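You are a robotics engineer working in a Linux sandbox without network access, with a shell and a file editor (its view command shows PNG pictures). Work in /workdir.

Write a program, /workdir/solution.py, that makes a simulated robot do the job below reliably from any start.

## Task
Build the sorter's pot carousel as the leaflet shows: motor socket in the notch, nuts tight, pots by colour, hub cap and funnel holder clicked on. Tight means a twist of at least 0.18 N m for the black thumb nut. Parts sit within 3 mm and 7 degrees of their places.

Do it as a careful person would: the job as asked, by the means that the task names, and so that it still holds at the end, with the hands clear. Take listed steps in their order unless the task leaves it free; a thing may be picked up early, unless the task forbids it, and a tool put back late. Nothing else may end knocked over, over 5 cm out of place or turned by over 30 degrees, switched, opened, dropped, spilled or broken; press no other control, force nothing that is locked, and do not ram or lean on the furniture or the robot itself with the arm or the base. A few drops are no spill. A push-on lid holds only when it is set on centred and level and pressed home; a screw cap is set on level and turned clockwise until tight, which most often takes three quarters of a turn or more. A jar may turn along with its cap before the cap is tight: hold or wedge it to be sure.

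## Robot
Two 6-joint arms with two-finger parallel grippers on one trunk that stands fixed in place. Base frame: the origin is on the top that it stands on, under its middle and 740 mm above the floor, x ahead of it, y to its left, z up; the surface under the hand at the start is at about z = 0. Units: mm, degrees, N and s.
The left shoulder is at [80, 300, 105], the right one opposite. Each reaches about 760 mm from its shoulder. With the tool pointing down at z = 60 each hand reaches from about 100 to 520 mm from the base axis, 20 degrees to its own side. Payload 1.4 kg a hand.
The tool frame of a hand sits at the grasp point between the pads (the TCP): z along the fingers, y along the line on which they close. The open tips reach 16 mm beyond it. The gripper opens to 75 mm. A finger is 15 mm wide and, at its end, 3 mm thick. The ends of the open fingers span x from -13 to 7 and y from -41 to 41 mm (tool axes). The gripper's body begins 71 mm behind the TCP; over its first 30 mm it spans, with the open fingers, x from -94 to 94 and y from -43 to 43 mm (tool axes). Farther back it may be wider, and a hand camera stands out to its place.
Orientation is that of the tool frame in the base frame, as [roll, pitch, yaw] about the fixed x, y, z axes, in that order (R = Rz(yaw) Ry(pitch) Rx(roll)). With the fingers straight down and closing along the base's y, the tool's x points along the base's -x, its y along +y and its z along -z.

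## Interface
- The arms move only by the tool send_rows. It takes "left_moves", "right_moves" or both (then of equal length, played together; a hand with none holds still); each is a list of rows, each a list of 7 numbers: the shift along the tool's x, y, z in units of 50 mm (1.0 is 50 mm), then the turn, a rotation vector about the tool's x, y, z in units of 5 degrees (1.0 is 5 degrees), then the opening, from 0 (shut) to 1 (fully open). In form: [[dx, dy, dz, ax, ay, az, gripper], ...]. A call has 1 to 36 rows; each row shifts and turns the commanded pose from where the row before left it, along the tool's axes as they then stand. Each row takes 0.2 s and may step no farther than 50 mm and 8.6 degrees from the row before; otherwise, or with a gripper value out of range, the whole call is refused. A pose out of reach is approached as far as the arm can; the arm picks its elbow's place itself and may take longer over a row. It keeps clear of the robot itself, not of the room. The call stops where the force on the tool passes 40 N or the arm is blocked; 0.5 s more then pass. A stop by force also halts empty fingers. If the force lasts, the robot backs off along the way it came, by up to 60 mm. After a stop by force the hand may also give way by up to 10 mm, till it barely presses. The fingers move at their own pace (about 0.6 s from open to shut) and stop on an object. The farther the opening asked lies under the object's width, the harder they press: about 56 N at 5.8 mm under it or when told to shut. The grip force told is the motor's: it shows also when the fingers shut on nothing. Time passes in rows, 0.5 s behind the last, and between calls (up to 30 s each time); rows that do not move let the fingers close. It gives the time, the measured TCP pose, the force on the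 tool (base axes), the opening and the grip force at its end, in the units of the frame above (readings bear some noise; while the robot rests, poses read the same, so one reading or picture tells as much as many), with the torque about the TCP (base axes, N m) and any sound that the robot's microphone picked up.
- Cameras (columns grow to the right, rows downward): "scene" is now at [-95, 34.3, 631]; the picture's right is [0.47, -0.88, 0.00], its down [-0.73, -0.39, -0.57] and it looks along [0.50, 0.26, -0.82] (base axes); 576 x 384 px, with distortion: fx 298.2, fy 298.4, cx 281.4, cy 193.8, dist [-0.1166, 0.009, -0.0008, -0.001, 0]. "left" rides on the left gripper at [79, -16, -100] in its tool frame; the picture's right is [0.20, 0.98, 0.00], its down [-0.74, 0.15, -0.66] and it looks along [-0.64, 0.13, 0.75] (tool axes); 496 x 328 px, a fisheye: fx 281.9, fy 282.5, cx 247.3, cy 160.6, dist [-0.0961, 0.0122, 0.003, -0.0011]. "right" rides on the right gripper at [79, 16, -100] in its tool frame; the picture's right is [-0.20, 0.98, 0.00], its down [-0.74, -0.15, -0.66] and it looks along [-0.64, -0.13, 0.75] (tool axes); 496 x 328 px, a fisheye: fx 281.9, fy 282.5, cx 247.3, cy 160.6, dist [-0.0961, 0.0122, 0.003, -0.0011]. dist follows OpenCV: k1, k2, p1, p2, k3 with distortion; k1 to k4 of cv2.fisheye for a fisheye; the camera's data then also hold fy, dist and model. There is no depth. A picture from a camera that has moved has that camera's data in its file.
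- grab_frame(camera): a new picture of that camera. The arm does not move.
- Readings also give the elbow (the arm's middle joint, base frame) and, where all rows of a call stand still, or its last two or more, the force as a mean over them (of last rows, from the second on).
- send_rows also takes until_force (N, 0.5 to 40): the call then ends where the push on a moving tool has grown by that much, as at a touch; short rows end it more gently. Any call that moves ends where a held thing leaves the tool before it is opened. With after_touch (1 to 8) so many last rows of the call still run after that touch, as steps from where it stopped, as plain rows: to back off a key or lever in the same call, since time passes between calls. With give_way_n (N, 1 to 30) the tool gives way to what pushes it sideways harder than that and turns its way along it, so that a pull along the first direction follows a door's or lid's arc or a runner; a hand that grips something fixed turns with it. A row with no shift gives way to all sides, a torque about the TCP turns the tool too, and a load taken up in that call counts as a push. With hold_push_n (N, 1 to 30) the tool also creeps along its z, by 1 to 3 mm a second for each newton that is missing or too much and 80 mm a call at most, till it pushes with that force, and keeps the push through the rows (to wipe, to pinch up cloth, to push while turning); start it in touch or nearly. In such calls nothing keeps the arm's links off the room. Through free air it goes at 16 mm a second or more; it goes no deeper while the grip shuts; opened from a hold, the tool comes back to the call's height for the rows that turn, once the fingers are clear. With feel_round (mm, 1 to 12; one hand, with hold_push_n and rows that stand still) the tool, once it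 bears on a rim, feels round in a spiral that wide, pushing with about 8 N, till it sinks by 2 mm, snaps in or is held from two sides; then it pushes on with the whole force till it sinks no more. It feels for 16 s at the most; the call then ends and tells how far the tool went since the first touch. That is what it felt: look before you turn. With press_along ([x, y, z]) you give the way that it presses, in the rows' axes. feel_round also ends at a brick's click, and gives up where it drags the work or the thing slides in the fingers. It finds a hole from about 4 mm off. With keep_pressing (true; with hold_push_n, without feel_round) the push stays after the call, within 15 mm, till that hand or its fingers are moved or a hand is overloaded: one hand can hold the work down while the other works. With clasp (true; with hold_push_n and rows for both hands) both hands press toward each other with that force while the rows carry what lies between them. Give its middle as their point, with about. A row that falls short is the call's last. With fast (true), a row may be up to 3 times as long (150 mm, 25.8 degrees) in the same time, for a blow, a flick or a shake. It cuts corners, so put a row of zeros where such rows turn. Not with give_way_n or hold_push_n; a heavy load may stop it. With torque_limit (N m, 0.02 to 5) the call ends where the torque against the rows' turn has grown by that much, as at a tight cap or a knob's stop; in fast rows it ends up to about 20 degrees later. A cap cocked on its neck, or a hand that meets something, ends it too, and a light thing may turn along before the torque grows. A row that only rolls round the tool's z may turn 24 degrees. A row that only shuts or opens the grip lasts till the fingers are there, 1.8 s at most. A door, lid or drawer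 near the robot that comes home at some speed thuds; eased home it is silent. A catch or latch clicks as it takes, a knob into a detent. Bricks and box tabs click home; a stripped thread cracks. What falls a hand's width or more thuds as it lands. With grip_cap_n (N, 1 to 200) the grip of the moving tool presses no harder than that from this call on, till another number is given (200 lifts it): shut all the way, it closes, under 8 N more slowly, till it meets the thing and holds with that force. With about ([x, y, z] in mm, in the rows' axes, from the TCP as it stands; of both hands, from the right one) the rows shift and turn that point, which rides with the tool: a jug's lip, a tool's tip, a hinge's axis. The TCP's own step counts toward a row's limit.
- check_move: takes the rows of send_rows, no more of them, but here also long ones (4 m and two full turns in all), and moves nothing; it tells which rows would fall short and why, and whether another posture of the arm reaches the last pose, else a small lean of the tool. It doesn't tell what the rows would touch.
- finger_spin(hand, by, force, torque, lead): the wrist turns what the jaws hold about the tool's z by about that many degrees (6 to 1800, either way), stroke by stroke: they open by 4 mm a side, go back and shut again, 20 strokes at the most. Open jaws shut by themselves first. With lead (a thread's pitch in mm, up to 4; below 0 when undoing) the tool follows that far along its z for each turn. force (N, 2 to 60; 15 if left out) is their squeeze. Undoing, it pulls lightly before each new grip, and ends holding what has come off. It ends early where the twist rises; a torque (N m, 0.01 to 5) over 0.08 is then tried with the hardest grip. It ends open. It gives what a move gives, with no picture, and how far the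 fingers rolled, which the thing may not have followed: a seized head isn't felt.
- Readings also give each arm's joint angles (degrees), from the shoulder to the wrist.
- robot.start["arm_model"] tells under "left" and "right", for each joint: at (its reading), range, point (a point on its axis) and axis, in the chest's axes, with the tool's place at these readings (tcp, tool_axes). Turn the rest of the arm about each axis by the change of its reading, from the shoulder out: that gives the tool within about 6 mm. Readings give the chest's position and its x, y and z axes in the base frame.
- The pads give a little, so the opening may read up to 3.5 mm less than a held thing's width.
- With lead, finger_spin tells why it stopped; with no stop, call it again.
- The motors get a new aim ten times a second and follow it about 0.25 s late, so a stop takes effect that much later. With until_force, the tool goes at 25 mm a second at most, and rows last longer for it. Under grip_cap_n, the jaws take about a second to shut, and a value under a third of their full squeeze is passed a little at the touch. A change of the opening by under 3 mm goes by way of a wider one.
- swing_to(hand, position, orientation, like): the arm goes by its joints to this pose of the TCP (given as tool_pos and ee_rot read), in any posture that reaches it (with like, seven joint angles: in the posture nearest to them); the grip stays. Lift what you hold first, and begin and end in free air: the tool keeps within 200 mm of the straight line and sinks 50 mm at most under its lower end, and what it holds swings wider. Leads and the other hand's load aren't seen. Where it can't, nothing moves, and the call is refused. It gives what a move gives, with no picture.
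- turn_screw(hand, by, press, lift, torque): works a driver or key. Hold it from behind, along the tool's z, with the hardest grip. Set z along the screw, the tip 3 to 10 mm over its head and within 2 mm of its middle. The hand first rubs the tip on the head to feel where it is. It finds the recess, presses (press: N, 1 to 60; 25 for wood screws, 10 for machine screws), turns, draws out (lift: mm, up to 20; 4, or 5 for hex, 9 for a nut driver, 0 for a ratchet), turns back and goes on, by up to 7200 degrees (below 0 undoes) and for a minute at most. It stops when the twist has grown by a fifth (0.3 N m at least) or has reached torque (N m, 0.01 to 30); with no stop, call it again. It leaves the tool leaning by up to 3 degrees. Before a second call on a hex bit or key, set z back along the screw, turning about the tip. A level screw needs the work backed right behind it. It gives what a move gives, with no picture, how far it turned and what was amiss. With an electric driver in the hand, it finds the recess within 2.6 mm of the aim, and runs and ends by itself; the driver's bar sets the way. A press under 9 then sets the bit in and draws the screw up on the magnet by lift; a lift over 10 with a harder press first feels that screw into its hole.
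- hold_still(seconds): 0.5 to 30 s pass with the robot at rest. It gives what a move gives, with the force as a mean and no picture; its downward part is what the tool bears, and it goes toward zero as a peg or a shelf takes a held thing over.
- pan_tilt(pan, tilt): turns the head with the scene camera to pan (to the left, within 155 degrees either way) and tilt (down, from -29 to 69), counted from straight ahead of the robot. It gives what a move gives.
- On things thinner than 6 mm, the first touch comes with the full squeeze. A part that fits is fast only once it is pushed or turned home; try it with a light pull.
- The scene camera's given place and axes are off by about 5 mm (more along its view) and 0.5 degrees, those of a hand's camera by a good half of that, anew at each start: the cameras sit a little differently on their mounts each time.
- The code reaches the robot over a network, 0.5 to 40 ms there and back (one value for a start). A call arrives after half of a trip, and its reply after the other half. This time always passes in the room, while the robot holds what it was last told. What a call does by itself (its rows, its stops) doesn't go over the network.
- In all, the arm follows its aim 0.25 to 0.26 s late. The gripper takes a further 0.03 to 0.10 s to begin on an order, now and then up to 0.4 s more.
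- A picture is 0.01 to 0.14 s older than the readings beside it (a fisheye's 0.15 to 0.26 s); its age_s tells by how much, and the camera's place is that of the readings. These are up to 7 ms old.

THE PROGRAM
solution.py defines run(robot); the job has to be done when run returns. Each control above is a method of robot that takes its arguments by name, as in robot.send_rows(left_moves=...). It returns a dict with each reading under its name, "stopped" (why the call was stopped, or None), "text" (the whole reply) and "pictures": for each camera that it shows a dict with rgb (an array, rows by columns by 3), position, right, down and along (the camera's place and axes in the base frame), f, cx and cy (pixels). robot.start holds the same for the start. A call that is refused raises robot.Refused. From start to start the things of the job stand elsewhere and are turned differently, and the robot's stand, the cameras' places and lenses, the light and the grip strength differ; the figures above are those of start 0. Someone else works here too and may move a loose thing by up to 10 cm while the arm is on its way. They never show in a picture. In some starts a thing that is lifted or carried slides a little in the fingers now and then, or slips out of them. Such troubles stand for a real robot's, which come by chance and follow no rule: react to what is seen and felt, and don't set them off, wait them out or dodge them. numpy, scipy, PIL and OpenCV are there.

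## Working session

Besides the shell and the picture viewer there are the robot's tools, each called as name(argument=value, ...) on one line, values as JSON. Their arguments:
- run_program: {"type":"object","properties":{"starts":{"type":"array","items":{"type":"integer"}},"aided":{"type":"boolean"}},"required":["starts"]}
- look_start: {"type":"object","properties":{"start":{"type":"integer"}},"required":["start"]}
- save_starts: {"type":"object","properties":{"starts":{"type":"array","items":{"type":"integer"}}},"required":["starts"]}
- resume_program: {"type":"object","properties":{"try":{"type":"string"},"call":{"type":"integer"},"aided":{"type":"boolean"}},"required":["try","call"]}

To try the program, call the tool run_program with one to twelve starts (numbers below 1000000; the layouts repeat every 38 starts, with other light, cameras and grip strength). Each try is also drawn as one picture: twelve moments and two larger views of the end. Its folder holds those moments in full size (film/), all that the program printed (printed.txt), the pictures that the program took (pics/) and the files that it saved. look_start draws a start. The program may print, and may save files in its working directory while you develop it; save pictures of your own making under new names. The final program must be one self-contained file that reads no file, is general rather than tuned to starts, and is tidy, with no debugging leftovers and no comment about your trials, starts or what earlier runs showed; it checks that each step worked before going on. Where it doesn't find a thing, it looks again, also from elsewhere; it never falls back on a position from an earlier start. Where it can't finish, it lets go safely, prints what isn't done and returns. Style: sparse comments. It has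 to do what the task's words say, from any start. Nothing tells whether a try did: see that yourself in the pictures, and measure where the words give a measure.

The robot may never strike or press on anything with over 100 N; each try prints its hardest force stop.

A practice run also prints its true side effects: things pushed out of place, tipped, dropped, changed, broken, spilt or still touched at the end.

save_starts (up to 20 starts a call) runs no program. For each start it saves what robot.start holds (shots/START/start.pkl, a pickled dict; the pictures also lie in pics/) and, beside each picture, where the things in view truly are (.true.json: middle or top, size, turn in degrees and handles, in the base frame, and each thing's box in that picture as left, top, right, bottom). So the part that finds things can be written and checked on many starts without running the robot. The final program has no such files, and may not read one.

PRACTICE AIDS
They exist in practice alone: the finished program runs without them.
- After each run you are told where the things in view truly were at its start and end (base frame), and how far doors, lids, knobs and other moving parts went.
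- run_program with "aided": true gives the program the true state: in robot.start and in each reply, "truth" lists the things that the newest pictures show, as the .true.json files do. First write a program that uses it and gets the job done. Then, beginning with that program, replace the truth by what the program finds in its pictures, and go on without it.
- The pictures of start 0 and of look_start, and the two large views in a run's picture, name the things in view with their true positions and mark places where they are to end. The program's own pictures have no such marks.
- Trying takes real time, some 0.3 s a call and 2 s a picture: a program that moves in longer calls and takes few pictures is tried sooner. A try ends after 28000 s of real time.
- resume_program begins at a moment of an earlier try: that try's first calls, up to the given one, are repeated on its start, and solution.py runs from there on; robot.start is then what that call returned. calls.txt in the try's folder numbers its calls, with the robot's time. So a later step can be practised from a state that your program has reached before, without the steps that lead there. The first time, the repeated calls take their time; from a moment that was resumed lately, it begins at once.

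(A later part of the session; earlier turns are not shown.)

run_program(starts=[118,123,151,122,124,136,141,146,116,137,144,150], aided=true)

```text
start 118: the program ran to its end; ended at 1123 s after 502 calls; force stops 0; side effects: none; picture: runs/033_start118/film.png
truly, at the start (base frame, mm): carousel base middle [282.0, 251.0, 94.0], turned -25.0 degrees; stepper motor middle [136.0, 71.0, 49.0], turned -12.0 degrees; motor plate middle [342.0, 2.0, 15.0], turned -90.0 degrees; turntable middle [388.0, 575.0, 15.0], turned -90.0 degrees; red sorting pot middle [183.0, 452.0, 18.0], turned -79.0 degrees; yellow sorting pot middle [358.0, 433.0, 22.0], turned -90.0 degrees; green sorting pot middle [237.0, 582.0, 22.0], turned 85.0 degrees; blue sorting pot middle [281.0, 412.0, 22.0], turned -161.0 degrees; feed funnel middle [438.0, -121.0, 31.0], turned -90.0 degrees; black thumb nut middle [92.0, -12.0, 7.0], turned 93.0 degrees; black thumb nut middle [299.0, -122.0, 11.0], turned 147.0 degrees; hub cap middle [431.0, 403.0, 12.0], turned 151.0 degrees; funnel holder middle [434.0, -25.0, 14.0], turned 58.0 degrees; teal club t-shirt middle [331.0, -342.0, 39.0], its own corners (two of the hem, then the upper outer ends) [[412.0, -347.0, 6.0], [336.0, -365.0, 5.0], [315.0, -244.0, 5.0], [392.0, -415.0, 7.0]], the middle of its top edge [239.0, -290.0, 6.0], 17% lying open; shirt basket middle [340.0, -332.0, 40.0], turned 180.0 degrees; blue plug middle [207.0, 734.0, 7.0], turned -180.0 degrees
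truly, at the end (base frame, mm): carousel base middle [282.0, 252.0, 94.0], turned -25.0 degrees; turntable middle [260.0, 263.0, 98.0], turned -115.0 degrees; red sorting pot middle [313.0, 238.0, 109.0], turned -141.0 degrees; yellow sorting pot middle [285.0, 317.0, 109.0], turned -108.0 degrees; green sorting pot middle [206.0, 287.0, 109.0], turned 24.0 degrees; blue sorting pot middle [235.0, 210.0, 109.0], turned 135.0 degrees; feed funnel middle [312.0, 238.0, 168.0], turned -58.0 degrees; hub cap middle [259.0, 262.0, 117.0], turned 143.0 degrees; funnel holder middle [329.0, 229.0, 180.0], turned -25.0 degrees; teal club t-shirt middle [331.0, -342.0, 39.0], its own corners (two of the hem, then the upper outer ends) [[412.0, -347.0, 6.0], [336.0, -365.0, 5.0], [315.0, -244.0, 5.0], [392.0, -415.0, 7.0]], the middle of its top edge [239.0, -290.0, 6.0], 17% lying open; shirt basket middle [340.0, -332.0, 40.0], turned 180.0 degrees; grey pot tray middle [350.0, 533.0, 5.0], turned -90.0 degrees

start 123: the program ran to its end; ended at 1196 s after 554 calls; force stops 0; side effects: none; picture: runs/033_start123/film.png
truly, at the start (base frame, mm): carousel base middle [366.0, 266.0, 94.0], turned -10.0 degrees; stepper motor middle [277.0, 23.0, 53.0], turned -64.0 degrees; motor plate middle [342.0, 2.0, 15.0], turned -90.0 degrees; turntable middle [388.0, 575.0, 15.0], turned -90.0 degrees; red sorting pot middle [255.0, 484.0, 22.0], turned -161.0 degrees; yellow sorting pot middle [358.0, 433.0, 22.0], turned -90.0 degrees; green sorting pot middle [248.0, 631.0, 22.0], turned -90.0 degrees; blue sorting pot middle [198.0, 311.0, 18.0], turned 47.0 degrees; feed funnel middle [517.0, -148.0, 20.0], turned -95.0 degrees; black thumb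 nut middle [201.0, -51.0, 9.0], turned -23.0 degrees; black thumb nut middle [111.0, -187.0, 7.0], turned -55.0 degrees; hub cap middle [421.0, 420.0, 12.0], turned 126.0 degrees; funnel holder middle [429.0, -38.0, 14.0], turned -156.0 degrees; teal club t-shirt middle [331.0, -342.0, 39.0], its own corners (two of the hem, then the upper outer ends) [[412.0, -347.0, 6.0], [336.0, -365.0, 5.0], [315.0, -244.0, 5.0], [392.0, -415.0, 7.0]], the middle of its top edge [239.0, -290.0, 6.0], 17% lying open; shirt basket middle [340.0, -332.0, 40.0], turned 180.0 degrees; carousel leaflet middle [612.0, 279.0, 133.0], turned -89.0 degrees
truly, at the end (base frame, mm): carousel base middle [365.0, 266.0, 94.0], turned -11.0 degrees; turntable middle [341.0, 271.0, 98.0], turned -101.0 degrees; red sorting pot middle [399.0, 260.0, 109.0], turned 150.0 degrees; yellow sorting pot middle [353.0, 329.0, 109.0], turned -105.0 degrees; green sorting pot middle [283.0, 283.0, 109.0], turned -150.0 degrees; blue sorting pot middle [330.0, 213.0, 109.0], turned -96.0 degrees; feed funnel middle [398.0, 258.0, 168.0], turned -110.0 degrees; hub cap middle [341.0, 271.0, 117.0], turned 123.0 degrees; funnel holder middle [416.0, 255.0, 180.0], turned -9.0 degrees; teal club t-shirt middle [332.0, -344.0, 39.0], its own corners (two of the hem, then the upper outer ends) [[413.0, -348.0, 6.0], [337.0, -366.0, 5.0], [316.0, -245.0, 5.0], [393.0, -416.0, 7.0]], the middle of its top edge [240.0, -291.0, 6.0], 17% lying open; shirt basket middle [341.0, -333.0, 40.0], turned -180.0 degrees; grey pot tray middle [350.0, 533.0, 5.0], turned -90.0 degrees

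start 151: the program ran to its end; ended at 1264 s after 590 calls; force stops 0; side effects: none; picture: runs/033_start151/film.png
truly, at the start (base frame, mm): carousel base middle [259.0, 175.0, 94.0], turned -171.0 degrees; stepper motor middle [223.0, 33.0, 49.0], turned 90.0 degrees; motor plate middle [342.0, -98.0, 15.0], turned -90.0 degrees; turntable middle [388.0, 475.0, 15.0], turned -90.0 degrees; red sorting pot middle [183.0, 452.0, 18.0], turned -126.0 degrees; yellow sorting pot middle [358.0, 333.0, 22.0], turned -90.0 degrees; green sorting pot middle [90.0, 471.0, 18.0], turned -131.0 degrees; blue sorting pot middle [188.0, 351.0, 18.0], turned 143.0 degrees; feed funnel middle [393.0, -237.0, 27.0], turned 175.0 degrees; black thumb nut middle [175.0, -116.0, 7.0], turned -80.0 degrees; black thumb nut middle [332.0, -214.0, 11.0], turned 51.0 degrees; hub cap middle [423.0, 313.0, 12.0], turned -40.0 degrees; funnel holder middle [435.0, -104.0, 14.0], turned -90.0 degrees; teal club t-shirt middle [331.0, -442.0, 39.0], its own corners (two of the hem, then the upper outer ends) [[412.0, -447.0, 6.0], [336.0, -465.0, 5.0], [315.0, -344.0, 5.0], [392.0, -515.0, 7.0]], the middle of its top edge [239.0, -389.0, 6.0], 17% lying open; shirt basket middle [340.0, -432.0, 40.0], turned 180.0 degrees; grey pot tray middle [350.0, 433.0, 5.0], turned -90.0 degrees
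truly, at the end (base frame, mm): carousel base middle [258.0, 174.0, 94.0], turned -171.0 degrees; turntable middle [283.0, 178.0, 98.0], turned -172.0 degrees; red sorting pot middle [226.0, 170.0, 109.0], turned 166.0 degrees; yellow sorting pot middle [292.0, 120.0, 109.0], turned -121.0 degrees; green sorting pot middle [342.0, 187.0, 109.0], turned 125.0 degrees; blue sorting pot middle [275.0, 237.0, 109.0], turned 134.0 degrees; feed funnel middle [224.0, 170.0, 169.0], turned -119.0 degrees; hub cap middle [283.0, 178.0, 117.0], turned -122.0 degrees; funnel holder middle [206.0, 168.0, 181.0], turned -170.0 degrees; teal club t-shirt middle [331.0, -442.0, 39.0], its own corners (two of the hem, then the upper outer ends) [[412.0, -447.0, 6.0], [336.0, -465.0, 5.0], [315.0, -344.0, 5.0], [392.0, -515.0, 7.0]], the middle of its top edge [239.0, -389.0, 6.0], 17% lying open; shirt basket middle [340.0, -432.0, 40.0], turned 180.0 degrees; grey pot tray middle [350.0, 433.0, 5.0], turned -90.0 degrees; white motor tray middle [350.0, -133.0, 20.0], turned -90.0 degrees

start 122: the program ran to its end; ended at 1151 s after 533 calls; force stops 0; side effects: none; picture: runs/033_start122/film.png
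truly, at the start (base frame, mm): carousel base middle [322.0, 191.0, 94.0], turned -2.0 degrees; stepper motor middle [273.0, -30.0, 53.0], turned 83.0 degrees; motor plate middle [342.0, -98.0, 15.0], turned -90.0 degrees; turntable middle [388.0, 475.0, 15.0], turned -90.0 degrees; red sorting pot middle [249.0, 406.0, 22.0], turned 129.0 degrees; yellow sorting pot middle [358.0, 333.0, 22.0], turned -90.0 degrees; green sorting pot middle [167.0, 481.0, 18.0], turned 3.0 degrees; blue sorting pot middle [243.0, 315.0, 22.0], turned -19.0 degrees; feed funnel middle [503.0, -244.0, 23.0], turned -138.0 degrees; black thumb nut middle [286.0, -160.0, 11.0], turned 63.0 degrees; black thumb nut middle [298.0, -262.0, 11.0], turned 31.0 degrees; hub cap middle [434.0, 329.0, 12.0], turned 20.0 degrees; funnel holder middle [434.0, -140.0, 14.0], turned 149.0 degrees; grey pot tray middle [350.0, 433.0, 5.0], turned -90.0 degrees; teal club t-shirt middle [331.0, -442.0, 39.0], its own corners (two of the hem, then the upper outer ends) [[412.0, -447.0, 6.0], [336.0, -465.0, 5.0], [315.0, -344.0, 5.0], [392.0, -515.0, 7.0]], the middle of its top edge [239.0, -389.0, 6.0], 17% lying open; shirt basket middle [340.0, -432.0, 40.0], turned 180.0 degrees
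truly, at the end (base frame, mm): carousel base middle [319.0, 190.0, 94.0], turned -3.0 degrees; turntable middle [295.0, 191.0, 98.0], turned 177.0 degrees; red sorting pot middle [353.0, 189.0, 109.0], turned 80.0 degrees; yellow sorting pot middle [299.0, 250.0, 109.0], turned -74.0 degrees; green sorting pot middle [236.0, 195.0, 109.0], turned -63.0 degrees; blue sorting pot middle [291.0, 133.0, 109.0], turned -146.0 degrees; feed funnel middle [353.0, 189.0, 167.0], turned -60.0 degrees; hub cap middle [295.0, 191.0, 117.0], turned -35.0 degrees; funnel holder middle [372.0, 188.0, 180.0], turned -4.0 degrees; teal club t-shirt middle [331.0, -442.0, 39.0], its own corners (two of the hem, then the upper outer ends) [[412.0, -447.0, 6.0], [336.0, -465.0, 5.0], [315.0, -344.0, 5.0], [392.0, -515.0, 7.0]], the middle of its top edge [239.0, -389.0, 6.0], 17% lying open; shirt basket middle [340.0, -432.0, 40.0], turned 180.0 degrees; grey pot tray middle [350.0, 433.0, 5.0], turned -90.0 degrees; white motor tray middle [350.0, -133.0, 20.0], turned -90.0 degrees

start 124: the program ran to its end; ended at 1051 s after 495 calls; force stops 0; side effects: none; picture: runs/033_start124/film.png
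truly, at the start (base frame, mm): carousel base middle [302.0, 250.0, 94.0], turned -99.0 degrees; stepper motor middle [273.0, 24.0, 53.0], turned -176.0 degrees; motor plate middle [342.0, 2.0, 15.0], turned -90.0 degrees; turntable middle [388.0, 575.0, 15.0], turned -90.0 degrees; red sorting pot middle [120.0, 557.0, 18.0], turned 162.0 degrees; yellow sorting pot middle [323.0, 446.0, 22.0], turned 1.0 degrees; green sorting pot middle [50.0, 640.0, 18.0], turned -138.0 degrees; blue sorting pot middle [254.0, 463.0, 22.0], turned -90.0 degrees; feed funnel middle [378.0, -107.0, 27.0], turned 63.0 degrees; black thumb nut middle [227.0, -84.0, 11.0], turned -36.0 degrees; black thumb nut middle [297.0, -162.0, 11.0], turned -23.0 degrees; hub cap middle [428.0, 458.0, 12.0], turned 160.0 degrees; funnel holder middle [435.0, -4.0, 14.0], turned -90.0 degrees; teal club t-shirt middle [331.0, -342.0, 39.0], its own corners (two of the hem, then the upper outer ends) [[412.0, -347.0, 6.0], [336.0, -365.0, 5.0], [315.0, -244.0, 5.0], [392.0, -415.0, 7.0]], the middle of its top edge [239.0, -290.0, 6.0], 17% lying open; shirt basket middle [340.0, -332.0, 40.0], turned 180.0 degrees; carousel leaflet middle [610.0, 261.0, 133.0], turned -90.0 degrees
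truly, at the end (base frame, mm): carousel base middle [302.0, 249.0, 94.0], turned -98.0 degrees; turntable middle [306.0, 274.0, 98.0], turned -98.0 degrees; red sorting pot middle [298.0, 216.0, 109.0], turned 150.0 degrees; yellow sorting pot middle [364.0, 266.0, 109.0], turned -34.0 degrees; green sorting pot middle [315.0, 332.0, 109.0], turned 145.0 degrees; blue sorting pot middle [248.0, 282.0, 109.0], turned -105.0 degrees; feed funnel middle [295.0, 216.0, 168.0], turned 66.0 degrees; hub cap middle [306.0, 274.0, 117.0], turned 142.0 degrees; funnel holder middle [293.0, 198.0, 180.0], turned -97.0 degrees; teal club t-shirt middle [331.0, -342.0, 39.0], its own corners (two of the hem, then the upper outer ends) [[412.0, -347.0, 6.0], [336.0, -365.0, 5.0], [315.0, -244.0, 5.0], [392.0, -415.0, 7.0]], the middle of its top edge [239.0, -290.0, 6.0], 17% lying open; shirt basket middle [340.0, -332.0, 40.0], turned 180.0 degrees; grey pot tray middle [350.0, 533.0, 5.0], turned -90.0 degrees

start 136: the program ran to its end; ended at 827 s after 388 calls; force stops 0; side effects: none; picture: runs/033_start136/film.png
truly, at the start (base frame, mm): carousel base middle [220.0, 46.0, 94.0], turned 154.0 degrees; stepper motor middle [274.0, -175.0, 53.0], turned -53.0 degrees; motor plate middle [342.0, -198.0, 15.0], turned -90.0 degrees; turntable middle [390.0, 372.0, 15.0], turned -90.0 degrees; red sorting pot middle [250.0, 345.0, 22.0], turned -90.0 degrees; yellow sorting pot middle [360.0, 230.0, 22.0], turned -90.0 degrees; green sorting pot middle [126.0, 426.0, 18.0], turned -135.0 degrees; blue sorting pot middle [187.0, 254.0, 18.0], turned 122.0 degrees; feed funnel middle [375.0, -330.0, 27.0], turned -13.0 degrees; black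 thumb nut middle [116.0, -180.0, 7.0], turned 110.0 degrees; black thumb nut middle [178.0, -308.0, 7.0], turned -45.0 degrees; hub cap middle [477.0, 202.0, 12.0], turned -112.0 degrees; funnel holder middle [435.0, -203.0, 14.0], turned -90.0 degrees; grey pot tray middle [352.0, 330.0, 5.0], turned -90.0 degrees; white motor tray middle [350.0, -233.0, 20.0], turned -90.0 degrees; shirt basket middle [340.0, -532.0, 40.0], turned 180.0 degrees
truly, at the end (base frame, mm): carousel base middle [220.0, 43.0, 94.0], turned 157.0 degrees; motor plate middle [242.0, 33.0, 64.0], turned 157.0 degrees; turntable middle [243.0, 33.0, 98.0], turned -113.0 degrees; red sorting pot middle [199.0, 300.0, 22.0], turned -101.0 degrees; yellow sorting pot middle [188.0, 177.0, 22.0], turned -105.0 degrees; green sorting pot middle [126.0, 426.0, 18.0], turned -135.0 degrees; blue sorting pot middle [131.0, 261.0, 18.0], turned 109.0 degrees; feed funnel middle [375.0, -330.0, 27.0], turned -13.0 degrees; hub cap middle [243.0, 33.0, 119.0], turned -72.0 degrees; funnel holder middle [435.0, -204.0, 14.0], turned -90.0 degrees; teal club t-shirt middle [331.0, -542.0, 39.0], its own corners (two of the hem, then the upper outer ends) [[412.0, -547.0, 6.0], [336.0, -565.0, 5.0], [315.0, -444.0, 5.0], [392.0, -615.0, 7.0]], the middle of its top edge [239.0, -489.0, 6.0], 17% lying open; blue plug middle [207.0, 534.0, 7.0], turned -180.0 degrees; green plug middle [260.0, 532.0, 7.0], turned 180.0 degrees; yellow plug middle [155.0, 532.0, 7.0], turned 180.0 degrees; shirt basket middle [340.0, -532.0, 40.0], turned 180.0 degrees; grey pot tray middle [304.0, 265.0, 5.0], turned -102.0 degrees

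start 141: the program ran to its end; ended at 1334 s after 620 calls; force stops 0; side effects: none; picture: runs/033_start141/film.png
truly, at the start (base frame, mm): carousel base middle [324.0, 178.0, 94.0], turned 179.0 degrees; stepper motor middle [146.0, -54.0, 49.0], turned -13.0 degrees; motor plate middle [342.0, -98.0, 15.0], turned -90.0 degrees; turntable middle [388.0, 475.0, 15.0], turned -90.0 degrees; red sorting pot middle [184.0, 449.0, 18.0], turned 62.0 degrees; yellow sorting pot middle [381.0, 335.0, 22.0], turned 126.0 degrees; green sorting pot middle [124.0, 536.0, 18.0], turned -70.0 degrees; blue sorting pot middle [242.0, 376.0, 22.0], turned -104.0 degrees; feed funnel middle [502.0, -219.0, 23.0], turned 56.0 degrees; black thumb nut middle [192.0, -143.0, 7.0], turned -97.0 degrees; black thumb nut middle [255.0, -234.0, 11.0], turned -177.0 degrees; hub cap middle [442.0, 333.0, 12.0], turned -90.0 degrees; funnel holder middle [441.0, -117.0, 14.0], turned 111.0 degrees; grey pot tray middle [350.0, 433.0, 5.0], turned -90.0 degrees; teal club t-shirt middle [331.0, -442.0, 39.0], its own corners (two of the hem, then the upper outer ends) [[412.0, -447.0, 6.0], [336.0, -465.0, 5.0], [315.0, -344.0, 5.0], [392.0, -515.0, 7.0]], the middle of its top edge [239.0, -389.0, 6.0], 17% lying open; shirt basket middle [340.0, -432.0, 40.0], turned 180.0 degrees
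truly, at the end (base frame, mm): carousel base middle [321.0, 178.0, 94.0], turned 179.0 degrees; turntable middle [347.0, 178.0, 98.0], turned 179.0 degrees; red sorting pot middle [288.0, 179.0, 109.0], turned 23.0 degrees; yellow sorting pot middle [346.0, 119.0, 109.0], turned 90.0 degrees; green sorting pot middle [406.0, 178.0, 109.0], turned -147.0 degrees; blue sorting pot middle [347.0, 236.0, 109.0], turned -100.0 degrees; feed funnel middle [286.0, 179.0, 167.0], turned 93.0 degrees; funnel holder middle [269.0, 179.0, 180.0], turned 180.0 degrees; teal club t-shirt middle [331.0, -442.0, 39.0], its own corners (two of the hem, then the upper outer ends) [[412.0, -447.0, 6.0], [336.0, -465.0, 5.0], [315.0, -344.0, 5.0], [392.0, -515.0, 7.0]], the middle of its top edge [239.0, -389.0, 6.0], 17% lying open; shirt basket middle [340.0, -432.0, 40.0], turned 180.0 degrees; grey pot tray middle [350.0, 433.0, 5.0], turned -90.0 degrees; blue plug middle [207.0, 634.0, 7.0], turned -180.0 degrees; green plug middle [260.0, 632.0, 7.0], turned 180.0 degrees; yellow plug middle [155.0, 632.0, 7.0], turned 180.0 degrees; white motor tray middle [350.0, -133.0, 20.0], turned -90.0 degrees

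start 146: the program ran to its end; ended at 1100 s after 527 calls; force stops 0; side effects: none; picture: runs/033_start146/film.png
truly, at the start (base frame, mm): carousel base middle [289.0, 242.0, 94.0], turned -21.0 degrees; stepper motor middle [258.0, 59.0, 53.0], turned -90.0 degrees; motor plate middle [342.0, 2.0, 15.0], turned -90.0 degrees; turntable middle [388.0, 575.0, 15.0], turned -90.0 degrees; red sorting pot middle [91.0, 491.0, 18.0], turned -34.0 degrees; yellow sorting pot middle [320.0, 415.0, 22.0], turned -112.0 degrees; green sorting pot middle [124.0, 573.0, 18.0], turned 92.0 degrees; feed funnel middle [345.0, -137.0, 27.0], turned 1.0 degrees; black thumb nut middle [129.0, 17.0, 7.0], turned -21.0 degrees; black thumb nut middle [151.0, -54.0, 7.0], turned -8.0 degrees; hub cap middle [418.0, 414.0, 12.0], turned -127.0 degrees; funnel holder middle [435.0, -4.0, 14.0], turned -90.0 degrees; teal club t-shirt middle [331.0, -342.0, 39.0], its own corners (two of the hem, then the upper outer ends) [[412.0, -347.0, 6.0], [336.0, -365.0, 5.0], [315.0, -244.0, 5.0], [392.0, -415.0, 7.0]], the middle of its top edge [239.0, -290.0, 6.0], 17% lying open; shirt basket middle [340.0, -332.0, 40.0], turned 180.0 degrees; carousel leaflet middle [616.0, 253.0, 133.0], turned -90.0 degrees; grey pot tray middle [350.0, 533.0, 5.0], turned -90.0 degrees
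truly, at the end (base frame, mm): carousel base middle [287.0, 243.0, 94.0], turned -22.0 degrees; turntable middle [264.0, 252.0, 98.0], turned -112.0 degrees; red sorting pot middle [320.0, 231.0, 109.0], turned -119.0 degrees; yellow sorting pot middle [285.0, 306.0, 109.0], turned -124.0 degrees; green sorting pot middle [210.0, 274.0, 109.0], turned 16.0 degrees; blue sorting pot middle [243.0, 198.0, 109.0], turned -61.0 degrees; feed funnel middle [319.0, 230.0, 167.0], turned 44.0 degrees; hub cap middle [265.0, 252.0, 117.0], turned 166.0 degrees; funnel holder middle [336.0, 223.0, 180.0], turned -21.0 degrees; teal club t-shirt middle [331.0, -342.0, 39.0], its own corners (two of the hem, then the upper outer ends) [[412.0, -347.0, 6.0], [336.0, -365.0, 5.0], [315.0, -244.0, 5.0], [392.0, -415.0, 7.0]], the middle of its top edge [239.0, -290.0, 6.0], 17% lying open; shirt basket middle [340.0, -332.0, 40.0], turned 180.0 degrees; grey pot tray middle [350.0, 533.0, 5.0], turned -90.0 degrees

start 116: the program ran to its end; ended at 1042 s after 492 calls; force stops 0; side effects: none; picture: runs/033_start116/film.png
truly, at the start (base frame, mm): carousel base middle [342.0, 385.0, 94.0], turned 178.0 degrees; stepper motor middle [134.0, 111.0, 49.0], turned -132.0 degrees; motor plate middle [342.0, 102.0, 15.0], turned -90.0 degrees; turntable middle [388.0, 675.0, 15.0], turned -90.0 degrees; red sorting pot middle [234.0, 621.0, 22.0], turned 69.0 degrees; yellow sorting pot middle [385.0, 519.0, 22.0], turned -49.0 degrees; green sorting pot middle [58.0, 570.0, 18.0], turned -149.0 degrees; blue sorting pot middle [134.0, 489.0, 18.0], turned -68.0 degrees; feed funnel middle [545.0, 10.0, 23.0], turned -118.0 degrees; black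 thumb nut middle [266.0, 88.0, 11.0], turned 23.0 degrees; black thumb nut middle [236.0, -48.0, 11.0], turned -80.0 degrees; hub cap middle [471.0, 504.0, 12.0], turned 0.0 degrees; funnel holder middle [435.0, 59.0, 14.0], turned 82.0 degrees; teal club t-shirt middle [348.0, -244.0, 38.0], its own corners (two of the hem, then the upper outer ends) [[412.0, -249.0, 6.0], [336.0, -264.0, 6.0], [315.0, -144.0, 5.0], [392.0, -316.0, 7.0]], the middle of its top edge [238.0, -192.0, 6.0], 18% lying open; shirt basket middle [340.0, -232.0, 40.0], turned 180.0 degrees; grey pot tray middle [350.0, 633.0, 5.0], turned -90.0 degrees
truly, at the end (base frame, mm): carousel base middle [341.0, 384.0, 94.0], turned 178.0 degrees; turntable middle [365.0, 382.0, 98.0], turned -92.0 degrees; red sorting pot middle [308.0, 640.0, 34.0], turned 50.0 degrees; yellow sorting pot middle [400.0, 502.0, 41.0], turned -70.0 degrees; green sorting pot middle [423.0, 380.0, 109.0], turned 136.0 degrees; blue sorting pot middle [368.0, 441.0, 111.0], turned -104.0 degrees; feed funnel middle [545.0, 10.0, 23.0], turned -118.0 degrees; hub cap middle [365.0, 382.0, 117.0], turned -82.0 degrees; funnel holder middle [434.0, 58.0, 14.0], turned 83.0 degrees; teal club t-shirt middle [343.0, -259.0, 39.0], its own corners (two of the hem, then the upper outer ends) [[415.0, -253.0, 6.0], [339.0, -266.0, 6.0], [314.0, -146.0, 5.0], [392.0, -318.0, 7.0]], the middle of its top edge [238.0, -196.0, 6.0], 17% lying open; shirt basket middle [340.0, -235.0, 40.0], turned -179.0 degrees; grey pot tray middle [416.0, 598.0, 16.0], turned -114.0 degrees

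start 137: the program ran to its end; ended at 1248 s after 564 calls; force stops 0; side effects: none; picture: runs/033_start137/film.png
truly, at the start (base frame, mm): carousel base middle [285.0, 366.0, 94.0], turned -98.0 degrees; stepper motor middle [257.0, 180.0, 53.0], turned 59.0 degrees; motor plate middle [342.0, 102.0, 15.0], turned -90.0 degrees; turntable middle [388.0, 675.0, 15.0], turned -90.0 degrees; red sorting pot middle [242.0, 595.0, 22.0], turned -165.0 degrees; yellow sorting pot middle [358.0, 533.0, 22.0], turned -90.0 degrees; green sorting pot middle [147.0, 671.0, 18.0], turned -62.0 degrees; blue sorting pot middle [131.0, 481.0, 18.0], turned -49.0 degrees; feed funnel middle [438.0, -21.0, 31.0], turned -90.0 degrees; black thumb nut middle [255.0, 51.0, 11.0], turned 15.0 degrees; black thumb nut middle [226.0, -9.0, 11.0], turned -163.0 degrees; hub cap middle [465.0, 315.0, 8.0], turned -68.0 degrees; funnel holder middle [538.0, 47.0, 10.0], turned 175.0 degrees; teal club t-shirt middle [343.0, -242.0, 38.0], its own corners (two of the hem, then the upper outer ends) [[412.0, -249.0, 6.0], [336.0, -265.0, 6.0], [315.0, -144.0, 5.0], [392.0, -316.0, 7.0]], the middle of its top edge [238.0, -191.0, 6.0], 18% lying open; shirt basket middle [340.0, -232.0, 40.0], turned 180.0 degrees; carousel leaflet middle [610.0, 350.0, 133.0], turned -90.0 degrees
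truly, at the end (base frame, mm): carousel base middle [285.0, 365.0, 94.0], turned -98.0 degrees; turntable middle [289.0, 390.0, 98.0], turned -7.0 degrees; red sorting pot middle [281.0, 332.0, 109.0], turned -160.0 degrees; yellow sorting pot middle [348.0, 383.0, 109.0], turned -121.0 degrees; green sorting pot middle [297.0, 449.0, 109.0], turned -104.0 degrees; blue sorting pot middle [231.0, 398.0, 109.0], turned -71.0 degrees; feed funnel middle [280.0, 331.0, 167.0], turned 25.0 degrees; hub cap middle [289.0, 390.0, 117.0], turned -128.0 degrees; funnel holder middle [278.0, 314.0, 180.0], turned -99.0 degrees; teal club t-shirt middle [366.0, -261.0, 42.0], its own corners (two of the hem, then the upper outer ends) [[445.0, -234.0, 6.0], [374.0, -278.0, 5.0], [336.0, -169.0, 5.0], [427.0, -323.0, 7.0]], the middle of its top edge [253.0, -235.0, 6.0], 18% lying open; shirt basket middle [340.0, -232.0, 40.0], turned 180.0 degrees; grey pot tray middle [350.0, 633.0, 5.0], turned -90.0 degrees; carousel leaflet middle [610.0, 350.0, 133.0], turned -90.0 degrees

start 144: the program ran to its end; ended at 1215 s after 569 calls; force stops 0; side effects: none; picture: runs/033_start144/film.png
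truly, at the start (base frame, mm): carousel base middle [279.0, 326.0, 94.0], turned 167.0 degrees; stepper motor middle [115.0, 146.0, 49.0], turned -60.0 degrees; motor plate middle [342.0, 102.0, 15.0], turned -90.0 degrees; turntable middle [388.0, 675.0, 15.0], turned -90.0 degrees; red sorting pot middle [104.0, 637.0, 18.0], turned 69.0 degrees; yellow sorting pot middle [358.0, 533.0, 22.0], turned -90.0 degrees; green sorting pot middle [235.0, 748.0, 22.0], turned 60.0 degrees; blue sorting pot middle [123.0, 486.0, 18.0], turned -151.0 degrees; feed funnel middle [571.0, -19.0, 23.0], turned 101.0 degrees; black thumb nut middle [320.0, 9.0, 11.0], turned -162.0 degrees; black thumb nut middle [299.0, -61.0, 11.0], turned 167.0 degrees; hub cap middle [427.0, 549.0, 12.0], turned -85.0 degrees; funnel holder middle [435.0, 97.0, 14.0], turned -90.0 degrees; teal club t-shirt middle [344.0, -242.0, 37.0], its own corners (two of the hem, then the upper outer ends) [[412.0, -247.0, 6.0], [336.0, -265.0, 6.0], [315.0, -144.0, 5.0], [392.0, -315.0, 7.0]], the middle of its top edge [238.0, -192.0, 6.0], 18% lying open; shirt basket middle [340.0, -232.0, 40.0], turned 180.0 degrees; carousel leaflet middle [610.0, 330.0, 133.0], turned -91.0 degrees
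truly, at the end (base frame, mm): carousel base middle [277.0, 326.0, 94.0], turned 166.0 degrees; turntable middle [301.0, 320.0, 98.0], turned 77.0 degrees; red sorting pot middle [244.0, 334.0, 109.0], turned 2.0 degrees; yellow sorting pot middle [288.0, 262.0, 109.0], turned 163.0 degrees; green sorting pot middle [358.0, 307.0, 109.0], turned -124.0 degrees; blue sorting pot middle [315.0, 378.0, 109.0], turned 164.0 degrees; feed funnel middle [571.0, -19.0, 23.0], turned 101.0 degrees; hub cap middle [302.0, 320.0, 118.0], turned -117.0 degrees; funnel holder middle [226.0, 339.0, 185.0], turned 167.0 degrees; teal club t-shirt middle [341.0, -247.0, 40.0], its own corners (two of the hem, then the upper outer ends) [[413.0, -249.0, 6.0], [334.0, -264.0, 6.0], [315.0, -143.0, 5.0], [392.0, -315.0, 7.0]], the middle of its top edge [238.0, -192.0, 6.0], 18% lying open; shirt basket middle [340.0, -232.0, 40.0], turned 180.0 degrees; grey pot tray middle [350.0, 633.0, 5.0], turned -90.0 degrees; carousel leaflet middle [610.0, 330.0, 133.0], turned -91.0 degrees

start 150: the program ran to its end; ended at 1156 s after 533 calls; force stops 0; side effects: none; picture: runs/033_start150/film.png
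truly, at the start (base frame, mm): carousel base middle [242.0, 403.0, 94.0], turned -179.0 degrees; stepper motor middle [268.0, 171.0, 53.0], turned 4.0 degrees; motor plate middle [342.0, 102.0, 15.0], turned -90.0 degrees; turntable middle [394.0, 679.0, 15.0], turned -91.0 degrees; red sorting pot middle [100.0, 580.0, 18.0], turned -158.0 degrees; yellow sorting pot middle [362.0, 537.0, 22.0], turned -91.0 degrees; green sorting pot middle [76.0, 690.0, 18.0], turned -160.0 degrees; blue sorting pot middle [249.0, 533.0, 22.0], turned -39.0 degrees; feed funnel middle [547.0, -3.0, 23.0], turned 26.0 degrees; black thumb nut middle [274.0, 19.0, 11.0], turned -17.0 degrees; black thumb nut middle [243.0, -65.0, 12.0], turned -58.0 degrees; hub cap middle [463.0, 525.0, 12.0], turned -133.0 degrees; funnel holder middle [435.0, 96.0, 14.0], turned -90.0 degrees; teal club t-shirt middle [344.0, -241.0, 37.0], its own corners (two of the hem, then the upper outer ends) [[412.0, -247.0, 6.0], [336.0, -265.0, 6.0], [315.0, -144.0, 5.0], [392.0, -315.0, 7.0]], the middle of its top edge [238.0, -192.0, 6.0], 18% lying open; shirt basket middle [340.0, -232.0, 40.0], turned 180.0 degrees; grey pot tray middle [356.0, 638.0, 5.0], turned -91.0 degrees
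truly, at the end (base frame, mm): carousel base middle [240.0, 403.0, 94.0], turned -179.0 degrees; turntable middle [266.0, 403.0, 98.0], turned -90.0 degrees; red sorting pot middle [207.0, 402.0, 109.0], turned 173.0 degrees; yellow sorting pot middle [267.0, 344.0, 109.0], turned -80.0 degrees; green sorting pot middle [325.0, 402.0, 109.0], turned -151.0 degrees; blue sorting pot middle [266.0, 462.0, 109.0], turned -78.0 degrees; feed funnel middle [547.0, -3.0, 23.0], turned 26.0 degrees; hub cap middle [266.0, 403.0, 117.0], turned -44.0 degrees; funnel holder middle [188.0, 402.0, 185.0], turned -179.0 degrees; teal club t-shirt middle [332.0, -255.0, 39.0], its own corners (two of the hem, then the upper outer ends) [[413.0, -248.0, 6.0], [333.0, -266.0, 6.0], [314.0, -144.0, 5.0], [392.0, -315.0, 7.0]], the middle of its top edge [238.0, -192.0, 6.0], 17% lying open; shirt basket middle [340.0, -232.0, 40.0], turned 180.0 degrees; grey pot tray middle [356.0, 638.0, 5.0], turned -91.0 degrees; carousel leaflet middle [610.0, 350.0, 133.0], turned -90.0 degrees
```

```bash
cd /workdir; tools/sum 33 2>&1 | cut -c1-260 | head -90
```

```text
== 033_start116
   moto@30/45s plat@59/134s firs@97/205s 
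   [115] TROUBLE the fingers missed the first nut
   seco@237/515s turn@319/708s cap@353/769s blue@402/868s gree@430/920s yell@451/961s 
   [455] TROUBLE the yellow pot is not where it was
   [464] TROUBLE no grasp brings the yellow pot to its place
   [464] TROUBLE no grasp brings the yellow pot to its place
   [467] TROUBLE the yellow pot is not where it was
   [480] TROUBLE the yellow pot is not where it was
   [490] TROUBLE no grasp brings the yellow pot to its place
   [490] TROUBLE no grasp brings the yellow pot to its place
   [490] TROUBLE no grasp brings the yellow pot to its place
   Stopped: the yellow pot could not be mounted (no grasp brings the yellow pot to its place).
   Not done: yellow pot, red pot, holder, funnel.
  
== 033_start118
   moto@24/31s plat@52/120s firs@86/185s seco@195/474s turn@286/705s cap@315/756s blue@345/807s gree@366/850s yell@398/915s redp@419/952s hold@440/992s funn@468/1045s end@499/1118s cpu96 real2005 
   The carousel is built.
  
== 033_start122
   moto@22/32s plat@52/127s firs@91/202s seco@213/469s (R) turn@301/681s cap@327/730s blue@356/785s gree@379/832s yell@407/891s redp@431/934s hold@454/978s (R+) funn@501/1078s (R) end@529/1139s cpu109 real1966 
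   The carousel is built.
  
== 033_start123
   moto@24/32s plat@51/121s firs@85/187s 
   TEXT 90 send_rows left hand out of reach, approached as far as the arm can: row 3 (row 3: the arm would meet the robot's body; short by 6.0 
   [90] TROUBLE the left arm was stopped
   (R+) seco@224/494s turn@304/686s cap@328/729s blue@357/779s gree@380/824s yell@405/873s redp@426/911s hold@448/952s (R+) funn@503/1069s (R+) end@551/1191s cpu134 real1976 
   The carousel is built.
  
== 033_start124
   moto@24/31s plat@53/126s firs@86/188s seco@196/433s (R+) turn@295/668s cap@321/716s blue@347/761s gree@369/805s yell@391/850s redp@412/886s hold@435/933s funn@460/976s end@492/1045s cpu109 real1758 
   The carousel is built.
  
== 033_start136
   moto@22/33s (R) plat@48/112s (R) firs@84/183s (R) seco@184/403s (R) turn@269/596s cap@301/658s blue@355/759s (R) 
   TEXT 360 send_rows right hand out of reach, approached as far as the arm can: row 11 (row 11: the arm would meet the robot's body; short by 
   [360] TROUBLE the right arm was stopped
   TEXT 364 send_rows right hand out of reach, approached as far as the arm can: row 1 (row 1: the arm would meet the robot's body; short by 9.
   [364] TROUBLE no grasp brings the blue pot to its place
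   [368] TROUBLE no grasp brings the blue pot to its place
   [372] TROUBLE no hand can look there
   TEXT 375 send_rows right hand out of reach, approached as far as the arm can: row 1 (row 1: the arm would meet the robot's body; short by 5.
   [376] TROUBLE no grasp brings the blue pot to its place
   [380] TROUBLE no grasp brings the blue pot to its place
   [382] TROUBLE no grasp brings the blue pot to its place
   Stopped: the blue pot could not be mounted (no grasp brings the blue pot to its place).
   Not done: blue pot, green pot, yellow pot, red pot, holder, funnel.
  
== 033_start137
   moto@42/77s plat@74/186s firs@112/264s 
   [121] TROUBLE the fingers missed the first nut
   [132] TROUBLE the fingers missed the first nut
   seco@240/566s turn@322/767s cap@352/822s blue@377/870s gree@400/915s yell@427/969s redp@458/1029s hold@484/1082s (L+) funn@526/1165s end@561/1244s cpu112 real2844 
   The carousel is built.
  
== 033_start141
   moto@22/31s plat@60/153s (R+) firs@126/301s (R+) (R+) seco@283/634s turn@375/862s cap@403/912s blue@439/980s gree@460/1019s yell@485/1068s redp@507/1112s 
   [510] TROUBLE the red pot is not where it was
   hold@552/1201s funn@583/1259s (R) end@616/1323s cpu129 real2078 
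   The carousel is built.
  
== 033_start144
   moto@30/45s plat@60/142s firs@94/207s 
   [160] TROUBLE the first nut does not go on its stud
   seco@273/618s turn@359/799s cap@384/847s blue@429/932s gree@456/984s yell@488/1053s redp@514/1104s hold@536/1148s 
   [566] TROUBLE no hand can press the holder home
   [566] TROUBLE no hand can press the holder home
   [566] TROUBLE no hand can press the holder home
   [566] TROUBLE no hand can press the holder home
   [566] TROUBLE no hand can press the holder home
   Stopped: the holder could not be mounted (no hand can press the holder home).
   Not done: holder, funnel.
  
== 033_start146
   moto@24/32s plat@55/121s firs@95/196s seco@208/431s turn@298/656s cap@328/711s blue@358/764s gree@396/839s yell@420/890s redp@442/931s hold@463/972s funn@494/1029s end@524/1094s cpu98 real1869 
   The carousel is built.
  
== 033_start150
   moto@26/35s plat@55/129s firs@90/198s seco@211/496s turn@310/720s cap@340/773s blue@365/818s 
   [391] TROUBLE the blue pot does not sit in its place
   gree@414/910s yell@439/956s redp@461/1000s hold@483/1044s (L+) 
   [530] TROUBLE no hand can press the holder home
   [530] TROUBLE no hand can press the holder home
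   [530] TROUBLE no hand can press the holder home
   [530] TROUBLE no hand can press the holder home
   [530] TROUBLE no hand can press the holder home
   Stopped: the holder could not be mounted (no hand can press the holder home).
   Not done: holder, funnel.
  
```

```bash
cd /workdir && for s in 118 123 151 122 124 136 141 146 116 137 144 150; do echo "$s: $(grep FINAL runs/033_start$s/log.txt | cut -c1-400)"; done; cat tools/rp.py
```

```text
118: FINAL turn [0,1,0] t0 y0; red  [0,0,0] t0; yell [0,1,0] t0; gree [0,0,0] t0; blue [0,1,0] t0; funn [-1,0,-1] t1; cap [0,-1,0] t0; hold [0,-1,-2] t1 y0
123: FINAL moto [0,0,0] t0 y0; plat [1,-1,0] t0 y1; turn [0,0,0] t0 y0; red  [1,1,0] t0; yell [1,1,0] t0; gree [0,1,0] t0; blue [1,0,0] t0; funn [0,-2,-1] t2; firs [0,0,0] t0; cap [0,0,0] t0; hold [0,-1,-2] t2 y2
151: FINAL turn [0,0,0] t0 y-1; red  [-2,-1,0] t0; yell [0,0,0] t0; gree [-1,0,0] t0; blue [-2,-1,0] t0; funn [0,-1,0] t1; cap [0,0,0] t0; hold [0,-2,0] t1 y1
122: FINAL turn [1,0,0] t0 y0; red  [0,1,0] t0; yell [2,0,0] t0; gree [1,1,0] t0; blue [0,1,0] t0; funn [0,1,-2] t2; cap [1,0,0] t0; hold [0,1,-2] t2 y-1
124: FINAL moto [-1,0,0] t0 y0; plat [-1,0,0] t0 y0; turn [0,0,0] t0 y0; red  [-1,1,0] t0; yell [0,0,0] t0; gree [0,1,0] t0; blue [0,1,0] t0; funn [0,-2,-1] t2; firs [0,0,0] t0; cap [0,0,0] t0; hold [-1,-2,-2] t2 y1
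136: FINAL moto [0,1,0] t0 y0; plat [1,1,0] t0 y0; turn [0,0,0] t0 y0; red  [86,-228,-88] t0; yell [107,-170,-88] t180; gree [320,-316,-92] t0; blue [192,-107,-92] t0; funn [-322,283,-142] t0; firs [1,1,0] t0; seco [0,0,0] t0; cap [0,0,2] t0; hold [-347,143,-168] t0 y113
141: FINAL turn [-1,0,0] t0 y0; red  [-1,0,0] t0; yell [-1,0,0] t0; gree [-1,-1,0] t0; blue [0,1,0] t0; funn [1,0,-2] t3; cap [-1,0,0] t0; hold [-1,0,-2] t3 y1
146: FINAL turn [0,0,0] t0 y0; red  [1,1,0] t0; yell [0,-1,0] t0; gree [1,0,0] t0; blue [1,1,0] t0; funn [1,0,-2] t2; cap [1,0,0] t0; hold [0,0,-2] t2 y1
116: FINAL moto [1,1,0] t0 y0; plat [1,0,0] t0 y0; turn [1,1,0] t0 y0; red  [8,-255,-76] t5; yell [-30,-179,-68] t5; gree [2,1,0] t0; blue [0,1,2] t6; funn [-251,367,-146] t0; cap [1,1,0] t0; hold [-157,323,-168] t0 y-95
137: FINAL moto [0,0,0] t0 y0; plat [1,0,0] t0 y0; turn [0,0,0] t0 y1; red  [-1,1,0] t0; yell [-2,1,0] t0; gree [-1,0,0] t0; blue [0,1,0] t0; funn [0,0,-2] t2; firs [-1,-1,0] t0; cap [0,0,0] t0; hold [-1,0,-2] t2 y-1
144: FINAL moto [0,-1,0] t0 y0; plat [0,0,0] t0 y1; turn [0,0,0] t0 y1; red  [0,0,0] t0; yell [-1,0,0] t0; gree [1,-1,0] t0; blue [1,-1,0] t0; funn [-403,264,-146] t180; seco [0,-1,0] t0; firs [0,0,0] t0; cap [-1,0,0] t3; hold [0,0,4] t1 y1
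150: FINAL moto [-1,1,0] t0 y0; plat [0,-1,0] t0 y0; turn [-1,0,0] t0 y-1; red  [-1,0,0] t0; yell [-1,0,0] t0; gree [-1,2,0] t0; blue [-2,0,0] t0; funn [-334,411,-146] t0; firs [-1,1,0] t0; cap [-1,0,0] t0; hold [-1,0,4] t1 y0
_s=open('/workdir/tools/replay.py').read(); exec(_s.split("if __name__")[0]); exec('def ck'+_s.split("def ck")[1])
def crop(run,n,part,pt,R,size=400,draw=(),dots=True,after=True):
    w,v,d=load(run,n); b=w.parts[part]
    if after:
        for k in draw: w.see(v,w.parts[k])
    T=w.between(w.camera(v),b)[0]; C=apply(T,np.array(pt,float)); c=v.pixels(C); r=R*v.f[0]/norm(C); sc=size/(2*r)
    M=np.float32([[sc,0,-(c[0]-r)*sc],[0,sc,-(c[1]-r)*sc]])
    im=cv2.warpAffine(bright(v.rgb),M,(size,size),flags=cv2.INTER_CUBIC)
    for k,col in zip(draw if dots else (),[(255,0,255),(0,255,0),(255,255,0),(0,255,255)]):
        p=w.parts[k];T=w.between(w.camera(v),p)[0]
        P,al,pa=v.outline(p.kind.shape,T,w.scene(v,[p]),600)
        for u in v.pixels(apply(T,P)): cv2.circle(im,tuple(((M@np.r_[u,1])*16).astype(int)),12,col,-1,cv2.LINE_AA,4)
    cv2.putText(im,f'{run[1]}:{n}',(5,20),0,.6,(255,255,0),2)
    return im
```

```bash
cd /workdir && awk '/CK 301/,0' runs/033_start136/log.txt | cut -c1-210 | head -75
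```

```text
CK 301 cap  t=658 cpu=74 real=1215
[301] leg cap left False
  look 303 l yellow 0.81, CAP 0.83
  look 305 l yellow 0.81, CAP 0.81
  look 309 l yellow 0.90, motor 0.62, CAP 0.81
[309] round 1.14
[310] gripped 24.4 24
  look 312 l CAP 0.73
  look 314 l BASE 0.00, TURNTA 0.90, motor 0.72, CAP 0.74
  settle miss [-1.  -2.7 -3.2] [ 0.3  0.7 -0.3 -0.  -0.   0.4]
  look 316 l BASE 0.00, TURNTA 0.90, CAP 0.71
  settle miss [-2.1  2.1 -2.1] [0.1 0.1 0.6 0.2 0.  0.1]
  look 321 l BASE 0.00, TURNTA 0.88, CAP 0.63
[321] gate 9 [0 0] [-0.64 -0.06  7.44 -5.2   1.5  -1.64]
  look 326 l BASE 0.00, TURNTA 0.88, CAP 0.80
[326] gate 9 [0 0] [ 1.34  0.76  7.53  3.64 -3.9  -1.27]
  look 331 l BASE 0.00, TURNTA 0.91, CAP 0.87
[331] gate 9 [0.97 0.  ] [-0.21 -0.02  0.73  2.7  -1.   -0.1 ]
[333] press 5.6 [ 0.13 -0.75 -0.34] None
[334] press 11.2 [ 0.02 -0.89 -0.85] None
[335] press 16.8 [-0.57 -1.26 -1.64] None
[336] press 22.4 [-0.19 -1.07 -2.33] None
[337] press 28.0 [-0.67 -0.27 -3.53] None
  look 341 l BASE 0.00, turnta 0.90, CAP 0.87
[341] released 0.87 [ 0.08  0.14 -0.51 -0.46 -0.18  0.15]
  look 343 l BASE 0.00, turnta 0.95, CAP 0.95
  settle miss [ 0.3 -1.3  2.1] [ 0.2  0.  -0.5  0.1  0.2 -0. ]
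  look 345 l BASE 0.00, turnta 0.92, CAP 0.88
  look 349 l turnta 0.91, CAP 0.85
[349] round 1.34
[350] press 5.6 [-1.32  1.67 -0.19] None
   TEXT 351 send_rows heard: snap
[351] press 11.2 [-0.76  1.25 -1.  ] snap
  look 355 l BASE 0.00, turnta 0.92, CAP 0.91
[355] released 0.91 [-0.08  0.22 -1.26 -0.22 -0.18  0.04]
CK 355 blue pot  t=759 cpu=78 real=1371
[355] leg blue pot left False
  look 357 l base 0.69, turnta 0.93, BLUEPO 0.00, greenp 0.85
  find blue pot left [131. 261.  18.] yaw -4 tilt 0
[357] leg blue pot right False
   TEXT 360 send_rows right hand out of reach, approached as far as the arm can: row 11 (row 11: the arm would meet the robot's body; short by 5.0 mm and 1.0 degrees)
[360] TROUBLE the right arm was stopped
   TEXT 364 send_rows right hand out of reach, approached as far as the arm can: row 1 (row 1: the arm would meet the robot's body; short by 9.0 mm and 1.0 degrees)
[364] TROUBLE no grasp brings the blue pot to its place
[368] TROUBLE no grasp brings the blue pot to its place
[372] TROUBLE no hand can look there
   TEXT 375 send_rows right hand out of reach, approached as far as the arm can: row 1 (row 1: the arm would meet the robot's body; short by 5.0 mm and 1.0 degrees)
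[376] TROUBLE no grasp brings the blue pot to its place
[380] TROUBLE no grasp brings the blue pot to its place
[382] TROUBLE no grasp brings the blue pot to its place
Stopped: the blue pot could not be mounted (no grasp brings the blue pot to its place).
   TEXT 384 swing_to heard: pop
Not done: blue pot, green pot, yellow pot, red pot, holder, funnel.
FINAL moto [0,1,0] t0 y0; plat [1,1,0] t0 y0; turn [0,0,0] t0 y0; red  [86,-228,-88] t0; yell [107,-170,-88] t180; gree [320,-316,-92] t0; blue [192,-107,-92] t0; funn [-322,283,-142] t0; firs [1,1,0] t0; seco 
```

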